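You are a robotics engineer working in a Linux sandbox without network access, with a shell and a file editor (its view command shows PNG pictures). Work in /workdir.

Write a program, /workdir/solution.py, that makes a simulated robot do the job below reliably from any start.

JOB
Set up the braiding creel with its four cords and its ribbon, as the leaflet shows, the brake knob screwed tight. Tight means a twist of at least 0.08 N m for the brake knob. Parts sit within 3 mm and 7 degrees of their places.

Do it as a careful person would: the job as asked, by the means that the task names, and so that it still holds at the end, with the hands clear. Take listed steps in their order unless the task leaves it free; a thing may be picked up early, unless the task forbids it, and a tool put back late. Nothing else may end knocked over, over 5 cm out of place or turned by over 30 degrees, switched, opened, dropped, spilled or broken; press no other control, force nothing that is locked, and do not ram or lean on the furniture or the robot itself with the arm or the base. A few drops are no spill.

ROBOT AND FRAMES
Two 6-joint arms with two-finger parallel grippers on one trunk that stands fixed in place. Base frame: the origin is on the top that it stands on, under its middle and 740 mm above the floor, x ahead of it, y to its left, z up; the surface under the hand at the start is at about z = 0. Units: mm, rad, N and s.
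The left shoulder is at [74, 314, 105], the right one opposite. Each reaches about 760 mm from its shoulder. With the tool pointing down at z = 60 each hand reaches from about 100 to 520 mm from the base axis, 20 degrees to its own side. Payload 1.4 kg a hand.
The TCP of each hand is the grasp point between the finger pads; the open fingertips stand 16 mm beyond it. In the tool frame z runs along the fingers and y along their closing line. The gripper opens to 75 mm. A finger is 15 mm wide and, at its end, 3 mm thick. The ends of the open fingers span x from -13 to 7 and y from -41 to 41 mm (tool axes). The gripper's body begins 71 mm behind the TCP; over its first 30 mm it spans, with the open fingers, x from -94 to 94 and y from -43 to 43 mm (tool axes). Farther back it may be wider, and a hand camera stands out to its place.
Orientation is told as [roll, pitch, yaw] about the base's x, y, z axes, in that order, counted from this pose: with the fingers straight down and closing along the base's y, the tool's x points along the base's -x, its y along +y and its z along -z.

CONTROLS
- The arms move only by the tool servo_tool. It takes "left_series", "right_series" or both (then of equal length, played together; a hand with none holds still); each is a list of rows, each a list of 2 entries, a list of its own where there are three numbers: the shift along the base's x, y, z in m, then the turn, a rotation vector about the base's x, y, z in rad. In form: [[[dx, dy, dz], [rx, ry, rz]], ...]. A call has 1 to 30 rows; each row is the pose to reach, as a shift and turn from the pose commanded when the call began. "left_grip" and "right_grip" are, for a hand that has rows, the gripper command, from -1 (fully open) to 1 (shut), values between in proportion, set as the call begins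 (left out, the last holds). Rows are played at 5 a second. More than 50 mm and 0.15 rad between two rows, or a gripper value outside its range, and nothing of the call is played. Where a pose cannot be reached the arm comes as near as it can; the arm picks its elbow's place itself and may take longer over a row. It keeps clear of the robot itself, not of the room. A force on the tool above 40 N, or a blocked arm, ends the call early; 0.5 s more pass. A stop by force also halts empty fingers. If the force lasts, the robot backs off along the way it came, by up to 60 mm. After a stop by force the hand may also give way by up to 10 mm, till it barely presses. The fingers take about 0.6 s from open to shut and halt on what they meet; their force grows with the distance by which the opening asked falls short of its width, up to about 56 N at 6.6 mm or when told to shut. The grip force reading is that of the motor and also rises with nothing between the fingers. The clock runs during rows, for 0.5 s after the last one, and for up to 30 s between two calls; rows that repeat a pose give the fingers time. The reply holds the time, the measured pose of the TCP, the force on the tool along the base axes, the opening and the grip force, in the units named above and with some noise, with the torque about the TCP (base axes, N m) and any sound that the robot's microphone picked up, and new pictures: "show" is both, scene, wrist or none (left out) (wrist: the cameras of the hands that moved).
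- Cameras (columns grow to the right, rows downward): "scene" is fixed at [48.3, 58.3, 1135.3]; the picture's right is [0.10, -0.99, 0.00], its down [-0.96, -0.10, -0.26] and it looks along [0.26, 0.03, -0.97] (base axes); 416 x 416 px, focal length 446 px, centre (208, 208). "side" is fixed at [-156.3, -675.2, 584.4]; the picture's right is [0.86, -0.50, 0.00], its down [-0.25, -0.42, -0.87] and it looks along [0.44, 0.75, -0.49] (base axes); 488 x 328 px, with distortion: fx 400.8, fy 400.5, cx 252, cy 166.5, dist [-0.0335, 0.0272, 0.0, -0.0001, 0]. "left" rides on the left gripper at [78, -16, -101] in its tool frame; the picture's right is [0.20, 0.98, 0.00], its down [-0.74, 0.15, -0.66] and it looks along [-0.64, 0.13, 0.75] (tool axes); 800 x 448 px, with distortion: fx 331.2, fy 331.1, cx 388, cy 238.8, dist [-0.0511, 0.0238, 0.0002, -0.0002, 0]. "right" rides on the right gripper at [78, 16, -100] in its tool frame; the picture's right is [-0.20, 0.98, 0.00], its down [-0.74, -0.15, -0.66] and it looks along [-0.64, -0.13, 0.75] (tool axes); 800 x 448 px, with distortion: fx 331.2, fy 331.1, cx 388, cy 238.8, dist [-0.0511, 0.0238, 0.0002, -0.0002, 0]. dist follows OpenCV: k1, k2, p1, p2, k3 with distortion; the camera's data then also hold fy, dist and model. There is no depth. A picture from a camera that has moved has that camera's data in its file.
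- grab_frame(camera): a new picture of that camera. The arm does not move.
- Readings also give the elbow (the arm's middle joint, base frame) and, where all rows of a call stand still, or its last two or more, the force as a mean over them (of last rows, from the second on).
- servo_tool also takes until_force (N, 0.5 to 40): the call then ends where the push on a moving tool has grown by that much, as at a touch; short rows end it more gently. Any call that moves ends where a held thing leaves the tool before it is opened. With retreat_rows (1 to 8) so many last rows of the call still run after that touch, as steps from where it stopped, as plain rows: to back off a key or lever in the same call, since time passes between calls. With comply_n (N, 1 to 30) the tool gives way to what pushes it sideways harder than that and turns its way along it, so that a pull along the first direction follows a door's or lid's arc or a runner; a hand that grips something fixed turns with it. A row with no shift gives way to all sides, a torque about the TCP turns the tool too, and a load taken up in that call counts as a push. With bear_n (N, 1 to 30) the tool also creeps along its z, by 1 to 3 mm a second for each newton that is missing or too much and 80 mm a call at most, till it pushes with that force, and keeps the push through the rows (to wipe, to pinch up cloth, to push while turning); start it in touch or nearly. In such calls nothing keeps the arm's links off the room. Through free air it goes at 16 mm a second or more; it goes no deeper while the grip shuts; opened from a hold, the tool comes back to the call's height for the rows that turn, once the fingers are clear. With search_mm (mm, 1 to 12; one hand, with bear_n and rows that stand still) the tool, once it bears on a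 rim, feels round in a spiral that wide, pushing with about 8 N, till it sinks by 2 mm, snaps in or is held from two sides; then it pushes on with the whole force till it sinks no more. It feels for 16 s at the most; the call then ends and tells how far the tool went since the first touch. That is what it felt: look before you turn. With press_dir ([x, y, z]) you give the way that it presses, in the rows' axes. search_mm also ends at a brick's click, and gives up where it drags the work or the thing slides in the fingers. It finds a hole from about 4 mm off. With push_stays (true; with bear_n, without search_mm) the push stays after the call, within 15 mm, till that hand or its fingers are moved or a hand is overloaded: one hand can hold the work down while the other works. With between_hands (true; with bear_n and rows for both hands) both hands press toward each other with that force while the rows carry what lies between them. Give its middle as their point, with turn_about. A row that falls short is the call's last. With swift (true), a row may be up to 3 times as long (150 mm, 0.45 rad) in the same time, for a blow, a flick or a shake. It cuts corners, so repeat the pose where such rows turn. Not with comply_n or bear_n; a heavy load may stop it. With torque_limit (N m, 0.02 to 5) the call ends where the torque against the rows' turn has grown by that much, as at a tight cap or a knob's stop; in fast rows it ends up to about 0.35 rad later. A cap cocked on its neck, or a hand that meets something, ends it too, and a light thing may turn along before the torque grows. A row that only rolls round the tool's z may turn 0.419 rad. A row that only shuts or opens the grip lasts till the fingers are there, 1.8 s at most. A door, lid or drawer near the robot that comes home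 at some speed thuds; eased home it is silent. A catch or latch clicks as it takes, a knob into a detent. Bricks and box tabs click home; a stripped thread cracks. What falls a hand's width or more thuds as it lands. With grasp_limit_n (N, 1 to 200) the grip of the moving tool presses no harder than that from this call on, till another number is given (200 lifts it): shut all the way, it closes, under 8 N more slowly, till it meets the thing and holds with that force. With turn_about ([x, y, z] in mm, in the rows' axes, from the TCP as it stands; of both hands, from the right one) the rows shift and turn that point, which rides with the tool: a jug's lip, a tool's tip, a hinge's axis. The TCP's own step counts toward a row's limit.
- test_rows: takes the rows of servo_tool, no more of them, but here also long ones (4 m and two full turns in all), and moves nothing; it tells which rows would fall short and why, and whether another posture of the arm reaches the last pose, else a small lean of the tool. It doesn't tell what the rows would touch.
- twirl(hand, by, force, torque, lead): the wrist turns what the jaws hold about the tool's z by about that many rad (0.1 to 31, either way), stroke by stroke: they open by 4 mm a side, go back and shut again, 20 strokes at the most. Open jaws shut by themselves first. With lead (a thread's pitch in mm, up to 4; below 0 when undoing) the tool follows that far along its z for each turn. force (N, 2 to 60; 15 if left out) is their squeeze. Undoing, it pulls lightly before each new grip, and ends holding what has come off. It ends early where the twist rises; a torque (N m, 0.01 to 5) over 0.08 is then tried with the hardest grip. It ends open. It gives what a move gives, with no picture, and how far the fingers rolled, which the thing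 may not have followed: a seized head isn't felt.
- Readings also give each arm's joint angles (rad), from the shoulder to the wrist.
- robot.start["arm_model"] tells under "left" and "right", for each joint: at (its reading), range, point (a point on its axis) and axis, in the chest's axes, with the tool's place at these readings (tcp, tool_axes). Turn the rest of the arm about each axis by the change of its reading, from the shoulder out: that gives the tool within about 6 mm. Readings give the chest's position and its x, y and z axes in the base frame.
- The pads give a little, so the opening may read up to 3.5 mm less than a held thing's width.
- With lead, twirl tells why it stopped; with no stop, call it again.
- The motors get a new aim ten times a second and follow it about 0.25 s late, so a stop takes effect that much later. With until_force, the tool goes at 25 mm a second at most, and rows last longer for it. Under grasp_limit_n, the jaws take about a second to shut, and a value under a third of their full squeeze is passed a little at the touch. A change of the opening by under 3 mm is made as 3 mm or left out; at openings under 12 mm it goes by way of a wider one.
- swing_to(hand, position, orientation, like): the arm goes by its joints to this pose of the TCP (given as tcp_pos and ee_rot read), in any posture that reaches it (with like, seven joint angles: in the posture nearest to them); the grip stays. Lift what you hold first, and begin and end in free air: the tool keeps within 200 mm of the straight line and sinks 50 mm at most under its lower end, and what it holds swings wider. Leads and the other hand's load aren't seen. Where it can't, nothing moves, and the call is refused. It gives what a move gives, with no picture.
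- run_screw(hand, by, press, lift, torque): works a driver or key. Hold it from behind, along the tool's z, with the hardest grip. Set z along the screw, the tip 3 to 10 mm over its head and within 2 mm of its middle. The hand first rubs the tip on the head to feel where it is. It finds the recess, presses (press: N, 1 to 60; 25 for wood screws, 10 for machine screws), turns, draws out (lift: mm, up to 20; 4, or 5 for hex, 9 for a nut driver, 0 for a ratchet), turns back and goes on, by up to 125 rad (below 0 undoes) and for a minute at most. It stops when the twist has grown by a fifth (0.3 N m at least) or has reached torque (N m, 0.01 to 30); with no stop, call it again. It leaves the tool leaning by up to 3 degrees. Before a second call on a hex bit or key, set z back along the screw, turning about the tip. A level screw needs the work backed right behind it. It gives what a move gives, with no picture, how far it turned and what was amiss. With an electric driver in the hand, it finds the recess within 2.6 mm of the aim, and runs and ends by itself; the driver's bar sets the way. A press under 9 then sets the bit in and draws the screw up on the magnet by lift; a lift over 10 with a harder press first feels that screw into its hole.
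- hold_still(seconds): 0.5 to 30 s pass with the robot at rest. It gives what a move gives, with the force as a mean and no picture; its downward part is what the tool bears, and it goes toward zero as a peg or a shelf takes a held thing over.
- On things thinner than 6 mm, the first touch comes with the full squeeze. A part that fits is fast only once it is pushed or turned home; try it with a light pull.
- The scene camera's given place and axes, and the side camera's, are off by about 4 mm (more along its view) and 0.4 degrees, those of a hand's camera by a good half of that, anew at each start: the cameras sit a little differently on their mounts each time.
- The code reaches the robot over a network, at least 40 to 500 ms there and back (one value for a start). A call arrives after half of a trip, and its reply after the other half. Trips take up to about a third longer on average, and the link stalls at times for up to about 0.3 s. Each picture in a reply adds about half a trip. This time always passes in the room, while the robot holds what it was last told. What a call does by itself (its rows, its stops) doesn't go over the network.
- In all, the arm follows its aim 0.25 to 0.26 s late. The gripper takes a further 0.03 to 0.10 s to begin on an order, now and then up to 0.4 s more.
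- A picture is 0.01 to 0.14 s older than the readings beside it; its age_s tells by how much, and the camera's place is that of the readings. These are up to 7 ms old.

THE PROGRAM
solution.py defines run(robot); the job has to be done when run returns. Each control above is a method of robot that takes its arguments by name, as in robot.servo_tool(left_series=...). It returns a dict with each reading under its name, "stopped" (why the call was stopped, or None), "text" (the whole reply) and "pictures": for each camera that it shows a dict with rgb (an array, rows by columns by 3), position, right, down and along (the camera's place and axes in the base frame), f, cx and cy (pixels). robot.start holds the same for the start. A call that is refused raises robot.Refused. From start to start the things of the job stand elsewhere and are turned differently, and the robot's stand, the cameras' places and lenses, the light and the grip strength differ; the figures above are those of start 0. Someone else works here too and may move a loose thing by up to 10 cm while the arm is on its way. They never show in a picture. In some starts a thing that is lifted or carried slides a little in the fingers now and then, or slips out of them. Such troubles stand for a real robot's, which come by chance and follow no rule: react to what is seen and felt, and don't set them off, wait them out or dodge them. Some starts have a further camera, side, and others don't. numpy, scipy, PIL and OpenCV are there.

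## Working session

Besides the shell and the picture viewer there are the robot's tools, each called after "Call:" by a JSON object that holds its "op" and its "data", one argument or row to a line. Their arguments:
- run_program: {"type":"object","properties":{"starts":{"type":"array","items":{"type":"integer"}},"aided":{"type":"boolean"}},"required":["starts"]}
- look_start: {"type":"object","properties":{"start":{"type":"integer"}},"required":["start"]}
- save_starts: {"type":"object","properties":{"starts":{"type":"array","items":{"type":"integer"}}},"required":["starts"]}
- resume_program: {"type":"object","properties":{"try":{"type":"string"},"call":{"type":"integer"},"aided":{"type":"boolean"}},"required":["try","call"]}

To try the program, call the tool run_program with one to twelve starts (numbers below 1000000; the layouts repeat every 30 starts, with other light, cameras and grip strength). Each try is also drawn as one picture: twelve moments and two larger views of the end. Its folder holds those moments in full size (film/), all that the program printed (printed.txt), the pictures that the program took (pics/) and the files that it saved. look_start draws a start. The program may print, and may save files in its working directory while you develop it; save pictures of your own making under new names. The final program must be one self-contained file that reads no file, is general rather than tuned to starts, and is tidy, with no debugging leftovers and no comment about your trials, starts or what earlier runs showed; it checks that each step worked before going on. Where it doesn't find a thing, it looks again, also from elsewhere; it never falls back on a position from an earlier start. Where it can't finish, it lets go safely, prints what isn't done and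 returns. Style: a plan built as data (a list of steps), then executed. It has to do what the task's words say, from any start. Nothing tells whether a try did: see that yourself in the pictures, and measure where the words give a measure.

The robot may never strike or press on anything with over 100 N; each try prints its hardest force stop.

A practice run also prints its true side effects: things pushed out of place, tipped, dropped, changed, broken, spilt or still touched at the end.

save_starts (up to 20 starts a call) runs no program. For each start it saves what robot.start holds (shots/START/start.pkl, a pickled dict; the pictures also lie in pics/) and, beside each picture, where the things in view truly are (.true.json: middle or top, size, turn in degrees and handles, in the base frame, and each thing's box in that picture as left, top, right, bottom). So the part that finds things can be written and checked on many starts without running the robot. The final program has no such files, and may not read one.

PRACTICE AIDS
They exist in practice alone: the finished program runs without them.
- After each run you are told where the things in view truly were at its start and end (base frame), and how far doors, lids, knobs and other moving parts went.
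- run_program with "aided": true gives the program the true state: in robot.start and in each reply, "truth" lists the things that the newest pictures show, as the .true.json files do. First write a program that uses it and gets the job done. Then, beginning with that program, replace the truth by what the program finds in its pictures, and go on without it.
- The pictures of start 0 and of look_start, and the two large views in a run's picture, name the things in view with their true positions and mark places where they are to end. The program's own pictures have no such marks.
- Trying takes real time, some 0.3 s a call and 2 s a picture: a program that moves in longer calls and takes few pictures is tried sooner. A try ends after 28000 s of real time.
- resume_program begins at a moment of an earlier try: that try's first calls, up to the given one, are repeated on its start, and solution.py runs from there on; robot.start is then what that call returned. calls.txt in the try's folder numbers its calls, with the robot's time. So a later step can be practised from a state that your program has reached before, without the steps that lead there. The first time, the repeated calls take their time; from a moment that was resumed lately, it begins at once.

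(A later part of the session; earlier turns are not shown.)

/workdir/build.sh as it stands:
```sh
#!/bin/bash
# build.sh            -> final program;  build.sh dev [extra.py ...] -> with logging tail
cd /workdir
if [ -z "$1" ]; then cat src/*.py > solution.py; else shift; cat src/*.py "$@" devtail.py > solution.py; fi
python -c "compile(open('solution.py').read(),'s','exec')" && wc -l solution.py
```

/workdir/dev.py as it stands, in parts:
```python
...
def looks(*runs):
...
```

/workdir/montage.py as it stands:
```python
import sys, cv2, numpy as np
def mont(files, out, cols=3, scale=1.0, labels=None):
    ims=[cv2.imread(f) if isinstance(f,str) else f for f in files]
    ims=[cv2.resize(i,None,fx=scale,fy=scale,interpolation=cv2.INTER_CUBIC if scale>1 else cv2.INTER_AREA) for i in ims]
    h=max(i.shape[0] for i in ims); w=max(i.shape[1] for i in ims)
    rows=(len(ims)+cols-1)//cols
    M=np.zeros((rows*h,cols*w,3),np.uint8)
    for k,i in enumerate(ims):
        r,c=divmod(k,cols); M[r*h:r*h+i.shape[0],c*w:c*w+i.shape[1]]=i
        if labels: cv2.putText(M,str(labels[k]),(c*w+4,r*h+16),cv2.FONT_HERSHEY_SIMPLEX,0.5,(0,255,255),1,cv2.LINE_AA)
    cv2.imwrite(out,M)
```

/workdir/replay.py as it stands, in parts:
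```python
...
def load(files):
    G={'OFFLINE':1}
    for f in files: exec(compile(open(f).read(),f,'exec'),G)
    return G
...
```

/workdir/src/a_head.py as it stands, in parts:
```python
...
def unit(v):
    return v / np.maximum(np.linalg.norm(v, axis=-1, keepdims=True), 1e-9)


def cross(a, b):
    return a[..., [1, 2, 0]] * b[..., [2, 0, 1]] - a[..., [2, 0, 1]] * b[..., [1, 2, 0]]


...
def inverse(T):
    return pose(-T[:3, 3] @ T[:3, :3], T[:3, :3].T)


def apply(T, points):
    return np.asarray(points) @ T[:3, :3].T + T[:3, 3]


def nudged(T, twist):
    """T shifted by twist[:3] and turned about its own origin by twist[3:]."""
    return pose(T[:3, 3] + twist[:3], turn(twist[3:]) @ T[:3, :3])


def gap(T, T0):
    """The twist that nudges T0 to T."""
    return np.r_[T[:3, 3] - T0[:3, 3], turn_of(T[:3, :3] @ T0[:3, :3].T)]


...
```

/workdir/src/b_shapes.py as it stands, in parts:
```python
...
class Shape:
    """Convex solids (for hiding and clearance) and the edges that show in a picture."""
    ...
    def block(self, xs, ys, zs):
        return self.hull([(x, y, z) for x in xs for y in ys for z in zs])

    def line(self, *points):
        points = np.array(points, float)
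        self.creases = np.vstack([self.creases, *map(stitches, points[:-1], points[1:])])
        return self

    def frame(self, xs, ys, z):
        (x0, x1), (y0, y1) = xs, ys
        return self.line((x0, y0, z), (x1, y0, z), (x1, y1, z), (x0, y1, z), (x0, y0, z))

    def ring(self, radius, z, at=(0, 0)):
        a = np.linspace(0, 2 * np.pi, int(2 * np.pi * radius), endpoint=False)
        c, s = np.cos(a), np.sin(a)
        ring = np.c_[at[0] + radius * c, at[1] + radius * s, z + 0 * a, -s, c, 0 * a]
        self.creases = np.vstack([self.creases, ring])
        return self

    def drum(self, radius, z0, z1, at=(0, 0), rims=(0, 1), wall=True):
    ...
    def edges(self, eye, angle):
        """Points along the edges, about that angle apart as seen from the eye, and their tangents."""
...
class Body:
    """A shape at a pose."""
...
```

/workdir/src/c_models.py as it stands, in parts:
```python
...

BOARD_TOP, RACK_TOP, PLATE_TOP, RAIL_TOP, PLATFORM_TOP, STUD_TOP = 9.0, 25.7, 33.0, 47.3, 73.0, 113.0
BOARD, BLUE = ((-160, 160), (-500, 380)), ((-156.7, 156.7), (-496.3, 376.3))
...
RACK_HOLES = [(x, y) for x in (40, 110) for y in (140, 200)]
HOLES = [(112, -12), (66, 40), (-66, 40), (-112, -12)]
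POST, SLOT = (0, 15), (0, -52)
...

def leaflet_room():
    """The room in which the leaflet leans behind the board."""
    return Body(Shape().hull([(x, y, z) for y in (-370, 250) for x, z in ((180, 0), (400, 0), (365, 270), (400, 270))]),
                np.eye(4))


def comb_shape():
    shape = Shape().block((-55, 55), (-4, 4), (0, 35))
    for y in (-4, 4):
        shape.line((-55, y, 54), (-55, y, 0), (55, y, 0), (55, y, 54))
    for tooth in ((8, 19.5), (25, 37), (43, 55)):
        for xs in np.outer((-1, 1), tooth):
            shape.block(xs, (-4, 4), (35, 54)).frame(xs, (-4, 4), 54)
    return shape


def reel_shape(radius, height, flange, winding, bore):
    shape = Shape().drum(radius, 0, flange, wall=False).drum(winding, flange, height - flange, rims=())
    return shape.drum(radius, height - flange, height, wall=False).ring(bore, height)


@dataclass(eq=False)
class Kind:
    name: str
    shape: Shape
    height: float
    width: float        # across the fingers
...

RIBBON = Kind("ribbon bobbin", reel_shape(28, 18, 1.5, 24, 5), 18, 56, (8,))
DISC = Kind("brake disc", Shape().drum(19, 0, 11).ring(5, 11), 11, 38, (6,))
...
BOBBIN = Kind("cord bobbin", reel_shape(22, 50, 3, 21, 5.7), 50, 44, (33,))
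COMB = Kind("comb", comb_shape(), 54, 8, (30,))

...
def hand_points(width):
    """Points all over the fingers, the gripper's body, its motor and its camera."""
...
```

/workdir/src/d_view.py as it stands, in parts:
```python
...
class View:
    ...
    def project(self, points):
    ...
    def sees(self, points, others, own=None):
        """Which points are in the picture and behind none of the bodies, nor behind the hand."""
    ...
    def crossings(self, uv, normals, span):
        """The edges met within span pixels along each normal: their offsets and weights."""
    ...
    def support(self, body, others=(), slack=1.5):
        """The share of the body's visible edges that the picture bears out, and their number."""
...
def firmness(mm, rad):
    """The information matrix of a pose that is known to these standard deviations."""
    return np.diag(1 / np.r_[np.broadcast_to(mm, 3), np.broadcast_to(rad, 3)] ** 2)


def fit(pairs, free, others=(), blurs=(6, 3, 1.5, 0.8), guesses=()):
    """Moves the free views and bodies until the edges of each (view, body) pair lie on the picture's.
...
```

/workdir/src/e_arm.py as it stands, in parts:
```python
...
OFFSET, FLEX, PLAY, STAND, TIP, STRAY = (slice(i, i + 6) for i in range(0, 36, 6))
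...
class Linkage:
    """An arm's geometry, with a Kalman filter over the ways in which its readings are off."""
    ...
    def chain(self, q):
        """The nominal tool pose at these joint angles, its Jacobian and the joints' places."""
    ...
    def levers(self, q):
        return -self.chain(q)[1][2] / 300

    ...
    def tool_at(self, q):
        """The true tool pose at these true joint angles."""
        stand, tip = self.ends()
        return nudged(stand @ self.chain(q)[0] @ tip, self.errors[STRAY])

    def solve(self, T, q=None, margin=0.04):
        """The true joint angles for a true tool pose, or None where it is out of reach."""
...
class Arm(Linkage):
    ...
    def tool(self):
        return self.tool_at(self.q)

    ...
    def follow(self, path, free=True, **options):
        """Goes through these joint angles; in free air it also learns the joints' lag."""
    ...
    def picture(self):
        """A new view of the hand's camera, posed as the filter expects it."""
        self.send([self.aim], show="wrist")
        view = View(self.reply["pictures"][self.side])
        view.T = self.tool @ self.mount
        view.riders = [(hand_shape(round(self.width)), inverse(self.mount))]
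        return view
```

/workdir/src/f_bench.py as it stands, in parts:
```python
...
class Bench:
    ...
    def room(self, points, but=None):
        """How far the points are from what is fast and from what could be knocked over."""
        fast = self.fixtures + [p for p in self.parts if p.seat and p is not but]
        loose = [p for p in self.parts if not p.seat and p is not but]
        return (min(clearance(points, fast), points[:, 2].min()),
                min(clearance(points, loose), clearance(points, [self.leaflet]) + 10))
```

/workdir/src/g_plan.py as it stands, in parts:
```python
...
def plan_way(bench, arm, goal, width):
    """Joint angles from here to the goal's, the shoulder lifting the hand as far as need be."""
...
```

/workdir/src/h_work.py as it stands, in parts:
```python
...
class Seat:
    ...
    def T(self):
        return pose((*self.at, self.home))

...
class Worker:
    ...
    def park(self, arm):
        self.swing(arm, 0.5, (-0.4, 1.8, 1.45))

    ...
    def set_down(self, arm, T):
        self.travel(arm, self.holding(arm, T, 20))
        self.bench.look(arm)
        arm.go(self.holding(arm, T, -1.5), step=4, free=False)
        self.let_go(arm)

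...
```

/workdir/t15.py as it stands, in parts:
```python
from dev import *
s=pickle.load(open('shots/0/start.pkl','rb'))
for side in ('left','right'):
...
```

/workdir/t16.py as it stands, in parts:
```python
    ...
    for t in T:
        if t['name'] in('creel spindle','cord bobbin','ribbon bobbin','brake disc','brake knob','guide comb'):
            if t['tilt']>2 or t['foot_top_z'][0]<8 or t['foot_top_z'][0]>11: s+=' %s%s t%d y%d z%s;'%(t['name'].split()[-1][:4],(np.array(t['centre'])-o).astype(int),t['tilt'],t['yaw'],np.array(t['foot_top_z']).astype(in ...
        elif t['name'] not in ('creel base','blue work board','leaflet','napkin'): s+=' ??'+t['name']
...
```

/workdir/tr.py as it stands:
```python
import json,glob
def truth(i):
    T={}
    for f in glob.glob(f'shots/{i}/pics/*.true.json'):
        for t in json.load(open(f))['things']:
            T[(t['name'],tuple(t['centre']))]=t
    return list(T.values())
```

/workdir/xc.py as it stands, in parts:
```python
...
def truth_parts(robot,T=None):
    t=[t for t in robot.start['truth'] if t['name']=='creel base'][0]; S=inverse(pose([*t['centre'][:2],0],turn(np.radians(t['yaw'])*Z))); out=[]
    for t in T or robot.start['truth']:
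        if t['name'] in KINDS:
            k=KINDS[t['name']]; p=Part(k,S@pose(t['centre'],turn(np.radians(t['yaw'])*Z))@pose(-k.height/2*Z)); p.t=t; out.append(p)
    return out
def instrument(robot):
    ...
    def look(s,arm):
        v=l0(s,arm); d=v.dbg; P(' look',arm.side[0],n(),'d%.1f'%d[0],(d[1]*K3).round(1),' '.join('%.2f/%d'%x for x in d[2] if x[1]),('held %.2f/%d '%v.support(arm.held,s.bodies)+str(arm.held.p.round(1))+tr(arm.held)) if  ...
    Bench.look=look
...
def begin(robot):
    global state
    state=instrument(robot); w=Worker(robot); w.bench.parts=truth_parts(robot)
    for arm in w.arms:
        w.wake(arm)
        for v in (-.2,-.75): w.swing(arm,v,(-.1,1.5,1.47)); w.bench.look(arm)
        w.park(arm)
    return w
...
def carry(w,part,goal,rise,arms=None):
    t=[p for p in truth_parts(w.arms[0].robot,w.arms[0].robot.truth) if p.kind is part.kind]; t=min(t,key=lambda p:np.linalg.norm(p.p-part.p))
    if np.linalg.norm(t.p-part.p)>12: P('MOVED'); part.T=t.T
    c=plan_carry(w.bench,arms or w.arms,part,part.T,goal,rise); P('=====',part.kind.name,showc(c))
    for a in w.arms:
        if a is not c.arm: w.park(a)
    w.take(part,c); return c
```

View /workdir/v/a.png

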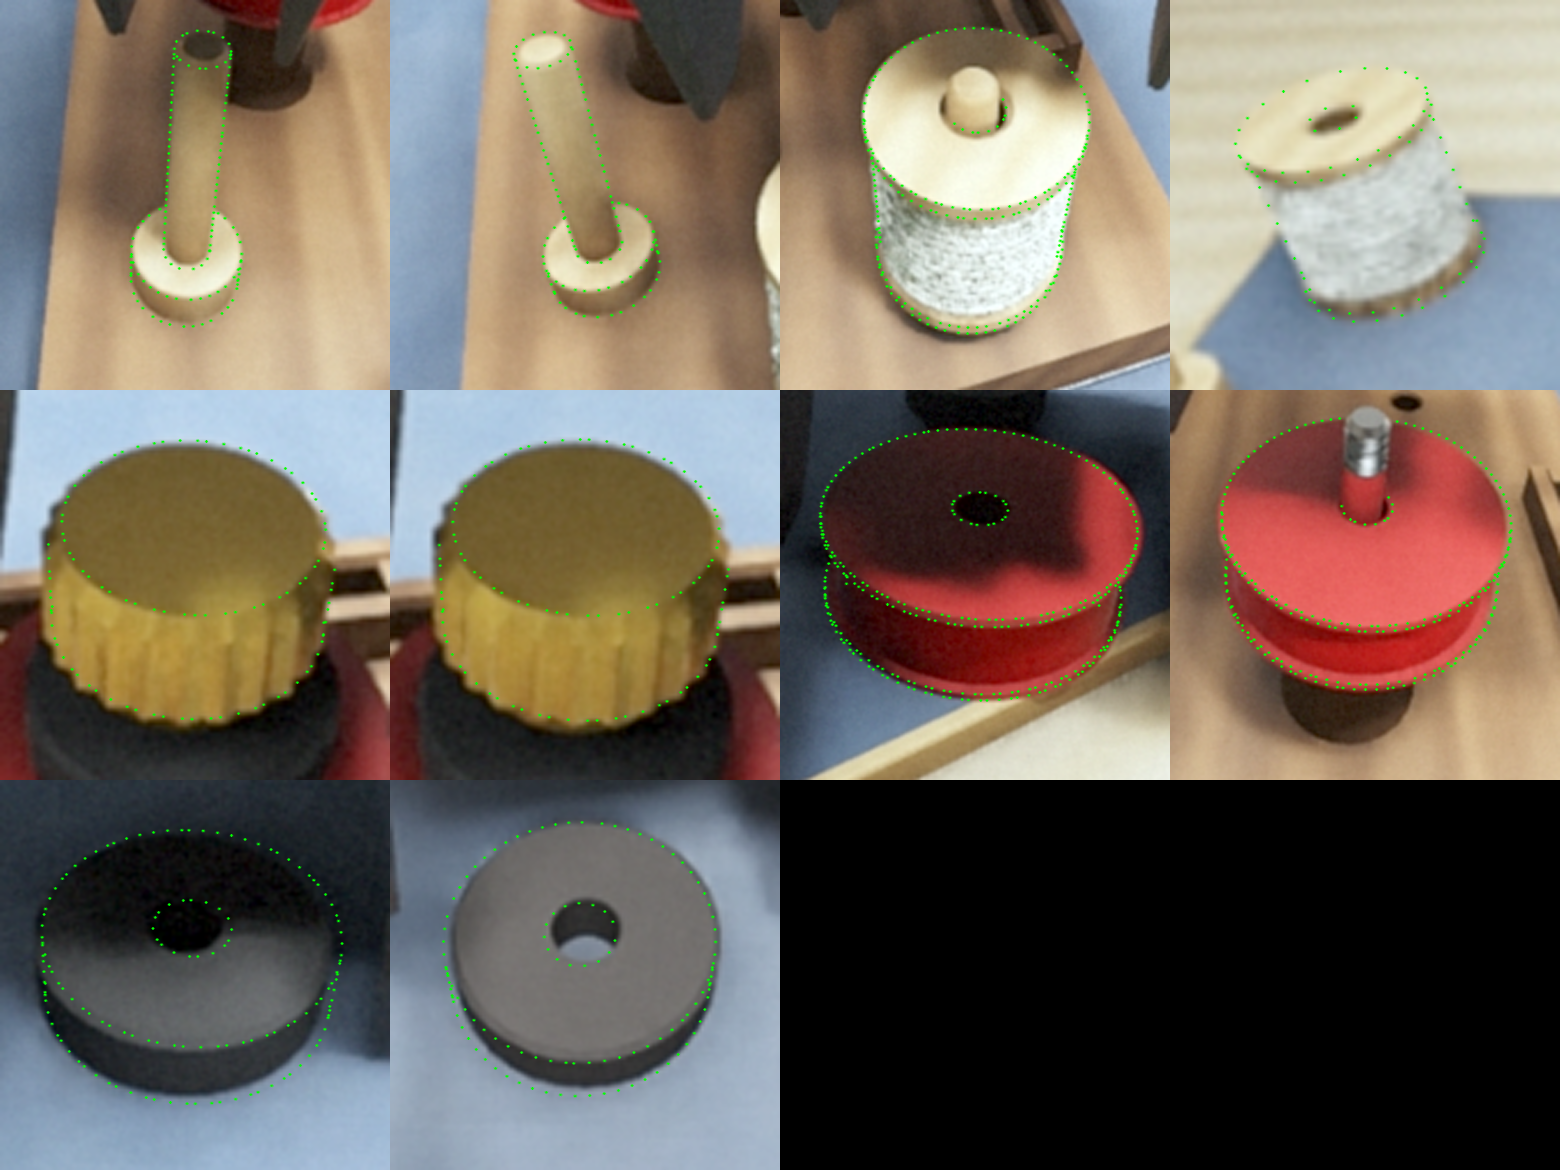

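```bash
cd /workdir && cat > ba2.py <<'E'
from dev import *
import sys
def reel(p): # radius,height,flange,winding,bore,z0
    s=Shape().drum(p[0],p[5],p[2],wall=False).drum(p[3],p[2],p[1]-p[6],rims=())
    return s.drum(p[0],p[1]-p[6],p[1],wall=False).ring(p[4],p[1])
def comb(p):
    L,W,H,z0,a,b,c,d,e=p
    s=Shape().block((-L,L),(-W,W),(z0,35))
    for y in (-W,W): s.line((-L,y,H),(-L,y,z0),(L,y,z0),(L,y,H))
    for tooth in ((a,b),(c,d),(e,L)):
        for xs in np.outer((-1,1),tooth): s.block(xs,(-W,W),(35,H)).frame(xs,(-W,W),H)
    return s
def base(p):
    s=Shape().block((-p[0],p[0]),(-p[1],p[1]),(9,p[2])).frame((-p[0],p[0]),(-p[1],p[1]),p[2])
    for at in HOLES: s.ring(p[3],p[2],at)
    R=((-p[4],p[4]),(-52-p[5],-52+p[5]))
    s.block(*R,(p[2],p[6])).frame(*R,p[6]).frame((-p[7],p[7]),(-52-p[8],-52+p[8]),p[6])
    s.drum(p[9],p[2],65,POST,rims=(0,)).drum(p[10],p[11]-1,p[11],POST,rims=(1,),wall=False).drum(p[12],73,p[13],POST,rims=(1,))
    return s
def holder(p):
    s=Shape().block(p[0:2],p[2:4],(9,p[4])).frame(p[0:2],p[2:4],p[4]).frame(p[0:2],p[2:4],p[5]); return s
def rack(p):
    s=Shape().block(p[0:2],p[2:4],(9,p[4])).frame(p[0:2],p[2:4],p[4])
    for at in RACK_HOLES: s.ring(p[5],p[4],at)
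    return s
M={'ribbon bobbin':(reel,[28.01,18,1.5,24.01,5.01,0.01,1.5]),'cord bobbin':(reel,[22.01,50,3,20.51,6.5,0.01,3]),
 'brake disc':(lambda p:Shape().drum(p[0],p[1],p[2]).ring(p[3],p[2]),[19.01,0.3,11,4.6]),
 'brake knob':(lambda p:Shape().drum(p[0],p[1],p[2],rims=(0,)).drum(p[3],p[2],p[4],rims=(1,),wall=False).drum(p[5],0,p[1],rims=(0,)),[15.6,7,19.1,14,21,9]),
 'spindle':(lambda p:Shape().drum(p[0],p[1],p[2],rims=(0,)).drum(p[3],p[2],p[4]).drum(p[5],p[4],p[6]-1.1,rims=(0,)).drum(p[7],p[6]-1.1,p[6],rims=(1,),wall=False),[4.6,0.3,16.1,12.01,26.2,5.01,84,4.1]),
 'comb':(comb,[55.01,4,54.1,0,8,19.5,25,37.1,43.2]),
 'base':(base,[140.1,70.1,33,5.4,61.4,10.6,47.3,55.6,5.7,11.6,18,73.1,4,112.3]),'holder':(holder,[58,82.1,-400,-270.1,23,9]),'rack':(rack,[20,131.1,120,221.1,25.7,5.4]),
 'board':(lambda p:Shape().block(*BOARD,(0,9)).frame(p[0:2],p[2:4],9),[-156.7,156.7,-496.3,376.3])}
M={k:[f,np.array(p,float)] for k,(f,p) in M.items()}
V=list(looks(*sys.argv[1:])); V=[v for v in V if v.d['side']=='left' or v.d['sup'][0][0]>.8]
off={}; 
for it,blur in enumerate((3,2,1.5,1,.8,.7)):
    S={k:[f(p)]+[f(p+1e-3*e) for e in np.eye(len(p))] for k,(f,p) in M.items()}
    idx={}; n=0
    for k in M: idx[k]=slice(n,n+len(M[k][1])); n+=len(M[k][1])
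    for v in V:
        v.B=[(k,None,Body(S[k][0],np.eye(4))) for k in ('base','holder','rack','board')]; v.H=[p for p in v.parts if p.held or p.t['tilt']>0]
        for p in v.parts:
            if not (p.held or p.t['tilt']>0):
                key=(p.kind.name,*p.t['centre']); off.setdefault(key,np.zeros(3)); T=p.T.copy(); T[:3,3]+=off[key]; T[2,3]=p.t['foot_top_z'][0]+off[key][2]
                v.B.append((p.kind.name,key,Body(S[p.kind.name][0],T)))
    for key in off: idx[key]=slice(n,n+3); n+=3
    A=np.eye(n)/1.5**2; b=np.zeros(n); back=[]
    for key in off: W=1/np.array([.5,.5,.2])**2; A[idx[key],idx[key]]=np.diag(W); b[idx[key]]=-W*off[key]
    for i in (0,1,2): A[idx['base'].start+i,idx['base'].start+i]=1/.1**2
    for v in V:
        others=[x[2] for x in v.B]+v.H; rows=[];o=[];w=[]
        for k,key,body in v.B:
            eye=apply(inverse(body.T),v.p); P0,T0=S[k][0].edges(eye,1e-6); d=np.linalg.norm(P0-eye,axis=1)
            m=np.flatnonzero(np.diff(np.floor(np.cumsum(np.minimum(v.focal[0]/4/d,1))),prepend=0)>0); m=m[d[m]<420]
            pts=apply(body.T,P0[m]); seen=v.sees(pts,[body]+[x for x in others if x is not body],body) if len(m) else []
            m=m[seen]
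            if len(m)<3: continue
            pts=pts[seen]; uv=v.project(pts); nr=unit(v.project(pts+.2*T0[m]@body.T[:3,:3].T)-uv)[:,::-1]*[1,-1]
            pull=np.stack([((v.project(pts+.1*e)-uv)*nr).sum(1)/.1 for e in (X,Y,Z)],1)
            row=np.zeros((len(m),n+6)); row[:,n:]=-np.c_[pull,cross(pts-v.p,pull)]
            if key: row[:,idx[key]]=pull
            for j,s in enumerate(S[k][1:]):
                P1=s.edges(eye,1e-6)[0]
                if len(P1)==len(P0): row[:,idx[k].start+j]=(((P1-P0)[m]@body.T[:3,:3].T)*pull).sum(1)/1e-3
            f=v.crossings(uv,nr,np.ceil(2.5*blur+1)); rows.append(row);o.append(f[0]);w.append(f[1])
        if not rows: continue
        rows,o,w=np.vstack(rows),np.vstack(o),np.vstack(w); like=w*np.exp(-.5*(o/blur)**2); like/=(like.sum(1,keepdims=True)+.15)*(blur+.4)**2
        N=rows.T@(rows*like.sum(1)[:,None]); r=rows.T@(like*o).sum(1); N[n:,n:]+=firmness(3,.01); Ci=np.linalg.inv(N[n:,n:])
        A+=N[:n,:n]-N[:n,n:]@Ci@N[n:,:n]; b+=r[:n]-N[:n,n:]@Ci@r[n:]; back.append((v,Ci,N[n:,:n],r[n:]))
    x=np.linalg.solve(A,b)*1.3; sd=np.sqrt(np.diag(np.linalg.inv(A)))
    for v,Ci,N,r in back: v.T=nudged(v.T,Ci@(r-N@x))
    for k in M: M[k][1]+=x[idx[k]]
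    for key in off: off[key]+=x[idx[key]]
for k in M: print(k,M[k][1].round(2),'\n   sd',sd[idx[k]].round(2))
for key in off: print(key[0][:8],key[1:],off[key].round(1),end='; ')
pickle.dump({(v.d['run'],v.d['n']):v.T for v in V},open('v/ba.pkl','wb'))
E
time python ba2.py 016 019
```

```text
ribbon bobbin [27.89 17.87  0.93 25.6   4.74  0.93  0.01] 
   sd [0.01 0.1  0.11 0.04 0.04 0.11 0.03]
cord bobbin [21.94 49.23  3.2  21.2   6.21 -0.2   3.87] 
   sd [0.01 0.08 0.09 0.02 1.5  0.09 0.02]
brake disc [18.74  1.19 10.09  4.75] 
   sd [0.01 0.11 0.1  0.04]
brake knob [15.74  6.89 19.1  13.93 20.7  10.77] 
   sd [0.02 0.07 1.5  0.02 0.06 0.07]
spindle [ 4.99  2.   15.86 11.87 25.41  4.9  83.44  3.91] 
   sd [0.08 0.19 0.09 0.01 0.08 0.01 0.08 0.03]
comb [54.79  3.65 53.97 -0.01  7.77 20.9  25.66 37.8  42.99] 
   sd [0.09 0.02 0.17 1.5  0.18 0.19 0.2  0.2  0.21]
base [139.39  69.63  33.     5.25  61.21  10.64  46.84  54.9    5.84  11.61  17.75  72.76   3.95 111.49] 
   sd [0.03 0.01 0.1  1.5  0.04 0.01 0.02 0.05 0.01 0.03 0.07 0.1  0.06 0.18]
holder [  59.16   82.24 -397.55 -270.54   22.85    9.27] 
   sd [0.1  0.11 0.2  0.12 0.08 0.09]
rack [ 20.55 130.95 119.42 219.87  25.17   5.4 ] 
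   sd [0.04 0.04 0.03 0.04 0.04 0.02]
board [-155.76  156.74 -495.35  375.48] 
   sd [0.04 0.04 0.19 0.1 ]
spindle (448.0, 512.0, 51.0) [ 0.4 -1.1 -0.1]; cord bob (518.0, 498.0, 34.0) [ 0.4 -0.8  0.1]; spindle (513.0, 261.0, 51.0) [-0.1 -0.4  0.1]; cord bob (319.0, 451.0, 34.0) [ 0.8 -1.3  0.5]; spindle (531.0, 390.0, 51.0) [ 0.6 -0.4 -0.5]; cord bob (252.0, 353.0, 34.0) [ 1.2 -1.1  0.5]; spindle (500.0, 300.0, 52.0) [ 0.2 -0.5 -0.1]; cord bob (352.0, 329.0, 34.0) [ 0.7 -0.8  0.2]; ribbon b (377.0, -237.0, 18.0) [0.8 0.9 0.3]; brake di (343.0, -316.0, 15.0) [0.9 1.7 0.3]; comb (460.0, -175.0, 36.0) [ 0.6  1.4 -0.3]; brake kn (526.0, -189.0, 20.0) [0.2 0.  0. ]; ribbon b (257.0, 30.0, 18.0) [0.4 0.7 0.2]; brake di (343.0, -317.0, 15.0) [-0.1  1.6 -0.1]; brake di (318.0, -10.0, 15.0) [0.8 1.  0.5]; brake kn (398.0, 18.0, 20.0) [0.9 0.6 0.3]; ribbon b (256.0, 29.0, 18.0) [0.5 1.5 0.5]; ribbon b (390.0, 174.0, 82.0) [ 0.   0.7 -0.5]; brake di (390.0, 175.0, 97.0) [-0.2  0.7 -0.3]; brake kn (399.0, 18.0, 20.0) [ 0.6 -0.4  0.4]; ribbon b (390.0, 175.0, 82.0) [-0.1 -0.4 -0.5]; brake di (390.0, 176.0, 97.0) [-0.3 -0.4 -0.2]; brake kn (390.0, 175.0, 120.0) [0.1 0.3 0. ]; brake kn (390.0, 175.0, 118.0) [-0.1  0.2  0. ]; brake kn (390.0, 175.0, 116.0) [-0.1  0.1 -0. ]; brake kn (390.0, 175.0, 114.0) [-0.2  0.1 -0. ]; brake di (389.0, 176.0, 97.0) [ 0.6 -0.3 -0.2]; brake kn (390.0, 175.0, 113.0) [-0.2  0.1  0.1]; spindle (501.0, 148.0, 59.0) [-0.1  0.2  0.3]; spindle (278.0, 148.0, 59.0) [0.6 0.2 0. ]; spindle (456.0, 200.0, 59.0) [-0.2 -0.3  0.1]; spindle (324.0, 200.0, 59.0) [ 0.4 -0.3  0.3]; spindle (502.0, 148.0, 59.0) [ 0.2  0.3 -0.1]; cord bob (502.0, 148.0, 68.0) [-0.2  0.1 -0. ]; cord bob (320.0, 451.0, 34.0) [ 0.6 -1.4  0.1]; cord bob (278.0, 147.0, 68.0) [ 0.6  0.1 -0. ];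 cord bob (456.0, 199.0, 68.0) [ 0.2  0.2 -0.1]; cord bob (519.0, 497.0, 34.0) [ 0.6 -0.4 -0.1]; cord bob (324.0, 200.0, 68.0) [ 0.6 -0.  -1. ]; comb (461.0, -175.0, 36.0) [-0.1  1.3  0.3]; 
real	0m26.044s
user	0m45.176s
sys	0m1.294s
```

```bash
cd /workdir && python - <<'E'
s=open('src/c_models.py').read()
a=s.index('BOARD_TOP,'); b=s.index('def leaflet_room')
s=s[:a]+'''BOARD_TOP, RACK_TOP, HOLDER_TOP, PLATE_TOP, RAIL_TOP = 9.0, 25.3, 22.9, 33.0, 47.0
BOARD, BLUE = ((-160, 160), (-500, 380)), ((-156.5, 156.5), (-496.3, 376.3))
PLATE, RAIL = ((-139.6, 139.6), (-69.7, 69.7)), ((-61.3, 61.3), (-62.6, -41.4))
RACK, HOLDER = ((20.4, 131), (119.7, 220.4)), ((58.5, 81.7), (-398.7, -271.3))
RACK_HOLES = [(x, y) for x in (40, 110) for y in (140, 200)]
HOLES = [(112, -12), (66, 40), (-66, 40), (-112, -12)]
POST, SLOT = (0, 15), (0, -52)


def board_shape():
    """The work board with the spindles' rack and the comb's holder on it."""
    shape = Shape().block(*BOARD, (0, BOARD_TOP)).frame(*BLUE, BOARD_TOP)
    for sides, top in ((RACK, RACK_TOP), (HOLDER, HOLDER_TOP)):
        shape.block(*sides, (BOARD_TOP, top)).frame(*sides, top)
    shape.frame(*HOLDER, BOARD_TOP + 0.3)
    for at in RACK_HOLES:
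        shape.ring(5.4, RACK_TOP, at)
    return shape


def base_shape():
    """The creel's base: a plate with four holes, a slotted rail and a post with a stud."""
    shape = Shape().block(*PLATE, (BOARD_TOP, PLATE_TOP)).frame(*PLATE, PLATE_TOP)
    for at in HOLES:
        shape.ring(5.3, PLATE_TOP, at)
    shape.block(*RAIL, (PLATE_TOP, RAIL_TOP)).frame(*RAIL, RAIL_TOP)
    shape.frame((-55.2, 55.2), (SLOT[1] - 5.8, SLOT[1] + 5.8), RAIL_TOP)
    shape.drum(11.6, PLATE_TOP, 65, POST, rims=(0,)).drum(17.8, 72, 72.8, POST, rims=(1,), wall=False)
    return shape.drum(4, 73, 111.7, POST, rims=(1,))


def fixtures():
    return [Body(shape, np.eye(4)) for shape in (board_shape(), base_shape())]


'''+s[b:]
a=s.index('def comb_shape'); b=s.index('@dataclass(eq=False)')
s=s[:a]+'''def comb_shape():
    faces, end = (-3.7, 3.7), 54.8
    shape = Shape().block((-end, end), faces, (0, 35))
    for y in faces:
        shape.line((-end, y, 54), (-end, y, 0.2), (end, y, 0.2), (end, y, 54))
    for tooth in ((7.8, 20.5), (25.5, 37.7), (43, end)):
        for xs in np.outer((-1, 1), tooth):
            shape.block(xs, faces, (35, 54)).frame(xs, faces, 54)
    return shape


def turned(*drums, bore=None):
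    """A round part: each drum is its radius, its two heights, the rims that show and whether its wall does."""
    shape = Shape()
    for radius, z0, z1, rims, wall in drums:
        shape.drum(radius, z0, z1, rims=rims, wall=wall)
    return shape.ring(bore, shape.high[2]) if bore else shape


'''+s[b:]
a=s.index('RIBBON = Kind'); b=s.index('COMB = Kind')
s=s[:a]+'''RIBBON = Kind("ribbon bobbin", turned((27.9, 0.3, 1, (1,), False), (25.6, 1, 17, (), True),
                                      (27.9, 17, 17.8, (1,), False), bore=4.8), 18, 56, (8,))
DISC = Kind("brake disc", turned((18.8, 1.1, 10.2, (0, 1), True), bore=4.8), 11, 38, (6,))
KNOB = Kind("brake knob", turned((10.8, 0.2, 7, (0,), True), (15.7, 7, 19, (0,), True),
                                 (13.9, 19, 20.7, (1,), False)), 21, 32, (13,))
SPINDLE = Kind("spindle", turned((4.9, 1.5, 16, (0,), True), (11.9, 16, 25.6, (0, 1), True),
                                 (4.9, 25.6, 82.4, (0,), True), (3.9, 82.4, 83.6, (1,), False)), 84, 10, (62, 46))
BOBBIN = Kind("cord bobbin", turned((22, 0.1, 3.3, (0, 1), False), (21.2, 3.3, 45.6, (), True),
                                    (22, 45.6, 49.4, (0, 1), False), bore=6.2), 50, 44, (33,))
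'''+s[b:]
open('src/c_models.py','w').write(s)
E
cat > t19.py <<'E'
from dev import *
import sys
F=fixtures(); BA=pickle.load(open('v/ba.pkl','rb')); out=[]; rng=np.random.default_rng(0)
for v in looks('016','019'):
    P=[p for p in v.parts if not p.held and p.t['tilt']==0]
    for p in P: p.T[2,3]=p.t['foot_top_z'][0]
    B=F+P; O=F+v.parts; T0=v.T
    def score():
        s=np.array([v.support(b,O,1.0) for b in B]); return s[:,0]@s[:,1]/s[:,1].sum()
    best=(-1,)
    for k in range(12):
        v.T=T0; c=fit([(v,b) for b in B],{v:firmness(8,.03)},O,(6,4,3,2,1.4,1,.7),[(v,nudged(T0,rng.normal(size=6)*np.repeat([4,.012],3)*(k>0)))])
        s=score()
        if s>best[0]+.01: best=(s,v.T,c[v])
        if s>.68 and k>0: break
    v.T=best[1]; out.append((v.d,best[1],best[2],best[0]))
    g=gap(v.T,T0)*np.repeat([1,1e3],3)
    if v.d['side']=='right' or np.linalg.norm(g[:3])>1.5: print(v.d['run'],v.d['n'],v.d['side'][0],'%.2f'%best[0],g.round(1),(np.sqrt(np.diag(best[2]))*np.repeat([1,1e3],3)).round(1))
pickle.dump(out,open('v/true_cams.pkl','wb'))
E
time python t19.py
```

```text
016 11 r 0.81 [-0.2 -1.1 -0.8  1.8 -0.9  0.5] [0.4 0.4 0.4 0.8 1.3 0.6]
016 13 r 0.79 [-0.3 -0.5 -0.8  0.9 -1.6 -0.6] [0.3 0.3 0.4 0.6 1.1 0.5]
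016 16 r 0.86 [-0.6 -2.  -1.9  3.4 -5.5  3. ] [0.2 0.2 0.2 0.8 1.5 0.8]
016 19 r 0.82 [-0.  -1.7 -0.8  2.6 -3.1  6.2] [0.2 0.2 0.2 1.  1.5 0.9]
016 23 r 0.73 [ 2.   0.1  0.3 -7.5 15.4  0.1] [0.2 0.1 0.2 0.9 1.5 0.9]
016 26 r 0.86 [-3.7  0.4 -1.   0.5 -5.9  0.4] [0.1 0.2 0.3 0.7 1.2 0.3]
016 30 r 0.87 [-3.6  0.6 -1.1 -2.  -5.9 -0.2] [0.1 0.1 0.3 0.6 1.1 0.3]
016 32 r 0.84 [ -2.   -1.7  -3.8   3.2 -16.    5.3] [0.4 0.3 0.7 1.6 3.7 1.1]
016 34 r 0.82 [ -1.4  -1.6  -3.8   1.7 -21.3   7.4] [0.2 0.2 0.5 1.6 3.1 1.2]
016 37 r 0.77 [ -0.5  -2.5  -4.4   6.2 -17.5   6.7] [0.3 0.3 0.7 1.7 3.9 1.6]
016 40 r 0.79 [-0.1  1.8 -1.7 -1.8 -5.  -4.2] [0.1 0.1 0.1 0.3 0.7 0.4]
016 44 r 0.77 [-0.2  1.8 -1.7 -2.2 -4.9 -4.3] [0.1 0.1 0.1 0.4 0.7 0.4]
016 46 r 0.50 [ 4.4 -3.9  1.  -3.5 77.6 -4. ] [0.1 0.1 0.2 0.8 0.9 0.7]
016 50 r 0.74 [-5.8 -3.1 -2.4 -5.2 10.4 -2.7] [0.1 0.1 0.1 0.5 0.6 0.5]
016 53 r 0.38 [ 4.5 -2.   1.7 -9.  58.6  0.2] [0.1 0.1 0.1 0.7 0.6 0.8]
016 56 r 0.70 [ -0.2  -0.8  -4.    4.1 -14.3   2.1] [0.1 0.1 0.1 0.3 0.6 0.3]
016 60 r 0.73 [-1.3  0.1 -0.1 -1.  -2.1 -3. ] [0.1 0.1 0.1 0.3 0.6 0.3]
016 110 l 0.73 [-2.5 -0.9  1.   2.3 -1.   1. ] [0.2 0.1 0.2 0.6 1.1 0.8]
016 114 l 0.63 [-1.3 -0.7  0.9  1.5  1.9  0.2] [0.1 0.1 0.1 0.5 0.9 0.6]
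016 118 l 0.61 [-0.5 -0.8  1.3  1.9  4.5  0.7] [0.2 0.1 0.1 0.5 0.9 0.6]
019 88 l 0.77 [-0.5  2.9 -1.  -9.6 -3.4 -2.4] [0.2 0.3 0.3 1.2 1.7 1.2]
019 91 l 0.78 [-0.   2.7 -0.8 -9.8 -2.1 -1.6] [0.2 0.3 0.3 1.3 1.4 1.2]
019 96 l 0.76 [-0.3  2.4 -1.7 -6.1 -5.8 -3.9] [0.2 0.4 0.3 1.3 1.8 1.5]
019 99 l 0.79 [-1.2 -0.5 -1.1  1.7 -6.5  2.1] [0.2 0.3 0.2 1.1 1.3 0.9]
019 102 l 0.80 [-1.3 -0.5 -1.1  2.  -6.9  2.7] [0.2 0.2 0.2 1.  1.1 0.8]
019 110 l 0.82 [-1.6 -0.4 -1.2  1.7 -7.6  1.6] [0.2 0.2 0.2 0.8 1.2 0.7]
019 132 l 0.78 [-1.4  0.1 -1.2 -1.2 -8.5 -0.9] [0.1 0.1 0.1 0.4 1.  0.4]
019 135 l 0.82 [-1.4 -0.1 -1.3 -0.6 -9.1 -1. ] [0.1 0.1 0.1 0.5 1.  0.4]
019 157 l 0.81 [-0.9 -1.4 -0.4  3.8 -4.1  4.2] [0.2 0.2 0.2 1.  1.6 0.9]
019 185 l 0.86 [-1.3  0.2 -1.1 -0.7 -5.7 -0.7] [0.2 0.3 0.3 1.  1.2 0.8]
019 188 l 0.83 [-1.4  0.9 -1.1 -3.1 -6.4 -2.6] [0.2 0.2 0.2 0.9 1.2 0.8]
019 196 l 0.76 [-1.1  0.9 -1.2 -2.9 -6.3 -2.8] [0.1 0.2 0.1 0.7 0.8 0.8]
019 229 l 0.69 [ 0.1 -1.4 -0.7  2.7 -1.   4.5] [0.1 0.1 0.1 0.4 0.5 0.5]
019 254 l 0.81 [-1.9 -0.9  0.5  1.4 -4.8 -0.3] [0.3 0.4 0.2 1.9 2.  2.4]
019 260 l 0.71 [-1.1  0.5 -0.9 -1.3 -3.9 -2.6] [0.1 0.1 0.2 0.4 0.6 0.4]
019 268 r 0.74 [ 0.1 -1.9 -0.5  1.6 -0.8  1.3] [0.1 0.2 0.2 0.5 0.5 0.5]
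019 271 r 0.69 [-0.4 -2.2  0.3 -1.3  1.2 -2.5] [0.1 0.1 0.1 0.4 0.5 0.5]
019 276 r 0.74 [ 0.5 -2.5  0.1 -1.4  2.3  0.9] [0.1 0.1 0.1 0.5 0.5 0.5]
019 279 r 0.60 [ -2.9  -5.1  -6.5  -6.4 -18.2  -4.6] [0.1 0.1 0.1 0.3 0.5 0.5]
019 282 r 0.59 [ -1.8   0.3  -3.5  -0.2 -13.2  -3. ] [0.1 0.1 0.1 0.3 0.5 0.5]
019 288 r 0.60 [ -3.7  -4.   -5.4  -5.3 -16.9  -3.1] [0.1 0.1 0.1 0.3 0.5 0.5]
019 291 r 0.59 [ -1.6   0.1  -3.9   0.5 -13.9  -1.8] [0.1 0.1 0.1 0.3 0.5 0.5]
019 296 r 0.58 [ -2.9  -4.4  -2.6  -0.9 -11.8  -4.9] [0.1 0.1 0.1 0.4 0.5 0.6]
019 299 r 0.59 [ -1.9   0.1  -3.3   0.5 -12.4  -1.6] [0.1 0.1 0.1 0.4 0.5 0.5]
real	1m10.876s
user	1m10.723s
sys	0m0.250s
```

```bash
cd /workdir && cat > t20.py <<'E'
from dev import *
from scipy.optimize import least_squares
D=pickle.load(open('v/true_cams.pkl','rb')); S=pickle.load(open('shots/0/start.pkl','rb'))
for side in ('right','left'):
    R=[d for d in D if d[0]['side']==side and d[3]>.55]
    L=Linkage(S,side,R[0][0]['stand']); P0=np.sqrt(np.diag(L.spread))[:30]
    def model(x,d,var):
        L.errors[:30]=x[:30]*P0
        q=d['read']
        for _ in range(2):
            T,J,piv=L.chain(q)
            if var==0: lev=L.levers(q)
            else:
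                ax=J[3:].T; g=lambda p,m,first: m*np.where(np.arange(6)<=first,cross(ax,p-piv)[:,2],0)
                hand=apply(T,(-40,0,-90))
                lev=-(g((piv[1]+piv[2])/2,1.3,1)+g((piv[2]+piv[3])/2,1.,2)+g(piv[4],.8,3)+g(hand,.9,5))/np.array([1,900,500,100,100,100])
            q=d['read']+L.errors[OFFSET]+L.errors[FLEX]*lev+L.errors[PLAY]*d['lean']
        return L.tool_at(q)@d['mount']
    for var in (0,1):
        def res(x):
            r=[x]
            for d,T,C,s in R:
                W=np.linalg.cholesky(np.linalg.inv(4*C+np.linalg.inv(firmness(.4,.0015)))).T
                r.append(W@gap(T,model(x,d,var)))
            return np.concatenate(r)
        o=least_squares(res,np.zeros(30),loss='soft_l1',f_scale=2); x=o.x
        E=np.array([gap(T,model(x,d,var)) for d,T,C,s in R])*np.repeat([1,1e3],3)
        print(side,var,'cost %.0f'%o.cost,'rms',np.sqrt((E**2).mean(0)).round(1)); print((x*P0*np.r_[[1e3]*18,1,1,1,1e3,1e3,1e3,1,1,1,1e3,1e3,1e3]).reshape(5,6).round(1))
        if side=='right' and var==1:
            for (d,*_),e in zip(R,E): print(d['n'],np.degrees(d['read']).round(),e.round(1))
E
time python t20.py
```

```text
right 0 cost 180 rms [1.8 1.1 1.3 2.3 6.9 2.9]
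[[ -1.2  -6.9 -15.  -95.8  -8.1  22.2]
 [  0.   14.   -8.9  13.   12.8   1.3]
 [ -1.1   0.   -0.4  -0.3  -0.4  -0.5]
 [-31.5  -5.3   0.1  -1.9 -18.   -8.4]
 [ -0.    0.6   1.4   3.5   1.1   0. ]]
right 1 cost 185 rms [1.9 1.1 1.3 2.3 6.9 3. ]
[[ -1.5  -4.9 -22.7 -99.   -8.1  22. ]
 [  0.   13.3   0.9   5.7  10.8   0.4]
 [ -1.1   0.1  -0.3  -0.1  -0.4  -0.4]
 [-31.5  -5.1   0.5  -2.7 -17.2  -8.4]
 [  0.1   0.6   1.8   3.2  -0.9   0.1]]
11 [12. -6. 86. 84. 90. -0.] [6.6 0.9 1.4 3.1 4.7 0.3]
13 [43. -2. 85. 85. 89. -3.] [4.4 2.  1.  2.6 6.  0.7]
16 [11. 27. 86. 73. 89. -8.] [ 0.1 -0.5 -0.4  1.9 -1.  -0.1]
19 [11. 30. 90. 67. 90. -7.] [-0.2  0.3  0.5  1.1  2.6  3.6]
23 [11. 30. 90. 67. 90. -7.] [ 2.   2.1  1.3 -8.4 19.3 -1.3]
26 [55. 41. 67. 79. 89.  8.] [-0.4  0.2  0.4  0.7 -1.2  4.1]
30 [55. 40. 65. 81. 89.  8.] [ 0.   0.3 -0.3 -1.1 -2.7  2.3]
32 [-3. 20. 97. 70. 90.  1.] [ -0.7   0.3  -2.6  -0.6 -11.9   5.4]
34 [ -3.  22. 102.  64.  90.   1.] [ -1.5  -0.1  -3.3  -3.3 -18.    5.1]
37 [ -3.  22. 102.  63.  90.   1.] [ -0.5  -1.1  -3.6   1.5 -13.7   5.8]
40 [41. 40. 69. 78. 89. 40.] [-0.8 -1.   0.2  2.4 -5.1  5.4]
44 [41. 41. 64. 83. 90. 40.] [ 0.4 -0.6  0.4  0.1 -2.   0.9]
50 [13. 51. 52. 68. 89. -5.] [-1.3 -0.4  0.6  0.  -0.2 -0.8]
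56 [41. 43. 65. 65. 88. -7.] [-0.3 -0.3  0.5  0.5 -2.7  2. ]
60 [40. 43. 61. 68. 88. -6.] [-1.3  0.   0.9 -1.6 -0.4  0.2]
268 [  9.  36.  69.  75.  59. -81.] [ 1.   1.1 -0.2  0.1 -0.1 -0.1]
271 [  9.  37.  75.  70.  58. -80.] [-0.3 -0.2  0.7 -0.7  0.3 -1.9]
276 [ 10.  38.  74.  70.  58. -81.] [-0.2 -0.4  0.5 -0.9  0.9 -0.3]
279 [ 54.  58.  26.  83. 115.  47.] [-1.9 -3.5 -1.8  0.3  1.1 -2.5]
282 [ 54.  54.  36.  76. 116.  47.] [ 0.1  0.4  0.2  1.   0.5 -3.6]
288 [ 54.  58.  27.  82. 116.  47.] [-1.2 -1.3 -1.2 -0.2  0.  -2.3]
291 [ 54.  53.  37.  75. 116.  47.] [ 1.3  0.4 -0.3  0.   1.1 -2.4]
296 [ 54.  57.  29.  80. 116.  47.] [ 0.3 -0.7 -0.7  2.1  0.3 -4.3]
299 [ 54.  54.  36.  76. 115.  47.] [ 0.8  0.1 -0.3 -0.8  1.2 -2.6]
left 0 cost 213 rms [0.4 0.6 0.6 1.6 2.  1.9]
[[ 18.4   8.6  17.1  30.8  37.7 -22.5]
 [ -0.    7.   -7.1  10.6   5.5   2.2]
 [ -1.9  -1.5  -0.3  -0.5  -1.4  -0.5]
 [  8.5  -2.5   4.3  -0.5 -24.9  -1.6]
 [  0.   -0.1  -1.4  -3.7  -0.9   0.3]]
left 1 cost 215 rms [0.4 0.6 0.6 1.6 2.  1.9]
[[ 18.3  10.5  13.2  29.2  37.9 -22.5]
 [ -0.    6.1  -1.8   4.2   8.8   0.6]
 [ -1.9  -1.5  -0.3  -0.5  -1.4  -0.5]
 [  8.5  -2.5   5.2  -0.5 -24.8  -1.6]
 [ -0.   -0.1  -0.5  -3.5  -2.1   0.3]]
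real	0m25.887s
user	0m28.359s
sys	0m0.045s
```

```bash
cd /workdir && cat > e7.py <<'E'

def main(robot):
    w=begin(robot); rng=np.random.default_rng(1); out=[]
    for arm,k in ((w.right,KNOB),(w.left,BOBBIN)):
        part=min([p for p in w.bench.parts if p.kind is k],key=lambda p:p.p[0]); src=part.T
        c=carry(w,part,part.T,20,[arm]); n=0
        while n<70:
            q=np.array([rng.uniform(-.5,1.0),rng.uniform(-.4,1.1),rng.uniform(.4,2.0),rng.uniform(.3,1.4),np.pi/2+rng.uniform(-.6,.6),rng.uniform(-1.8,1.8)])
            T=arm.tool_at(q); pts=apply(T,hand_points(40))
            if T[2,2]>-.5 or not 100<T[2,3]<330 or min(w.bench.room(pts,part))<29 or pts[:,2].min()<90 or T[0,3]<-200 or T[0,3]>170: continue
            arm.follow(plan_way(w.bench,arm,q,40)); n+=1
            if n%7==0: arm.picture()
            t=min([p for p in truth_parts(robot,robot.truth) if p.kind is k],key=lambda p:np.linalg.norm(p.p-(arm.tool@arm.grasp)[:3,3]))
            out.append((arm.side,arm.read,arm.lean.copy(),t.t,arm.aim,arm.grasp,arm.reply[arm.side+'_contact_force']))
        w.set_down(arm,c.source); w.park(arm)
    pickle.dump(out,open('cal.pkl','wb'))
E
sed -i 's/d=v.dbg; P/d=v.dbg; P/' xc.py; ./build.sh dev xc.py e7.py
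```

```text
1200 solution.py
```

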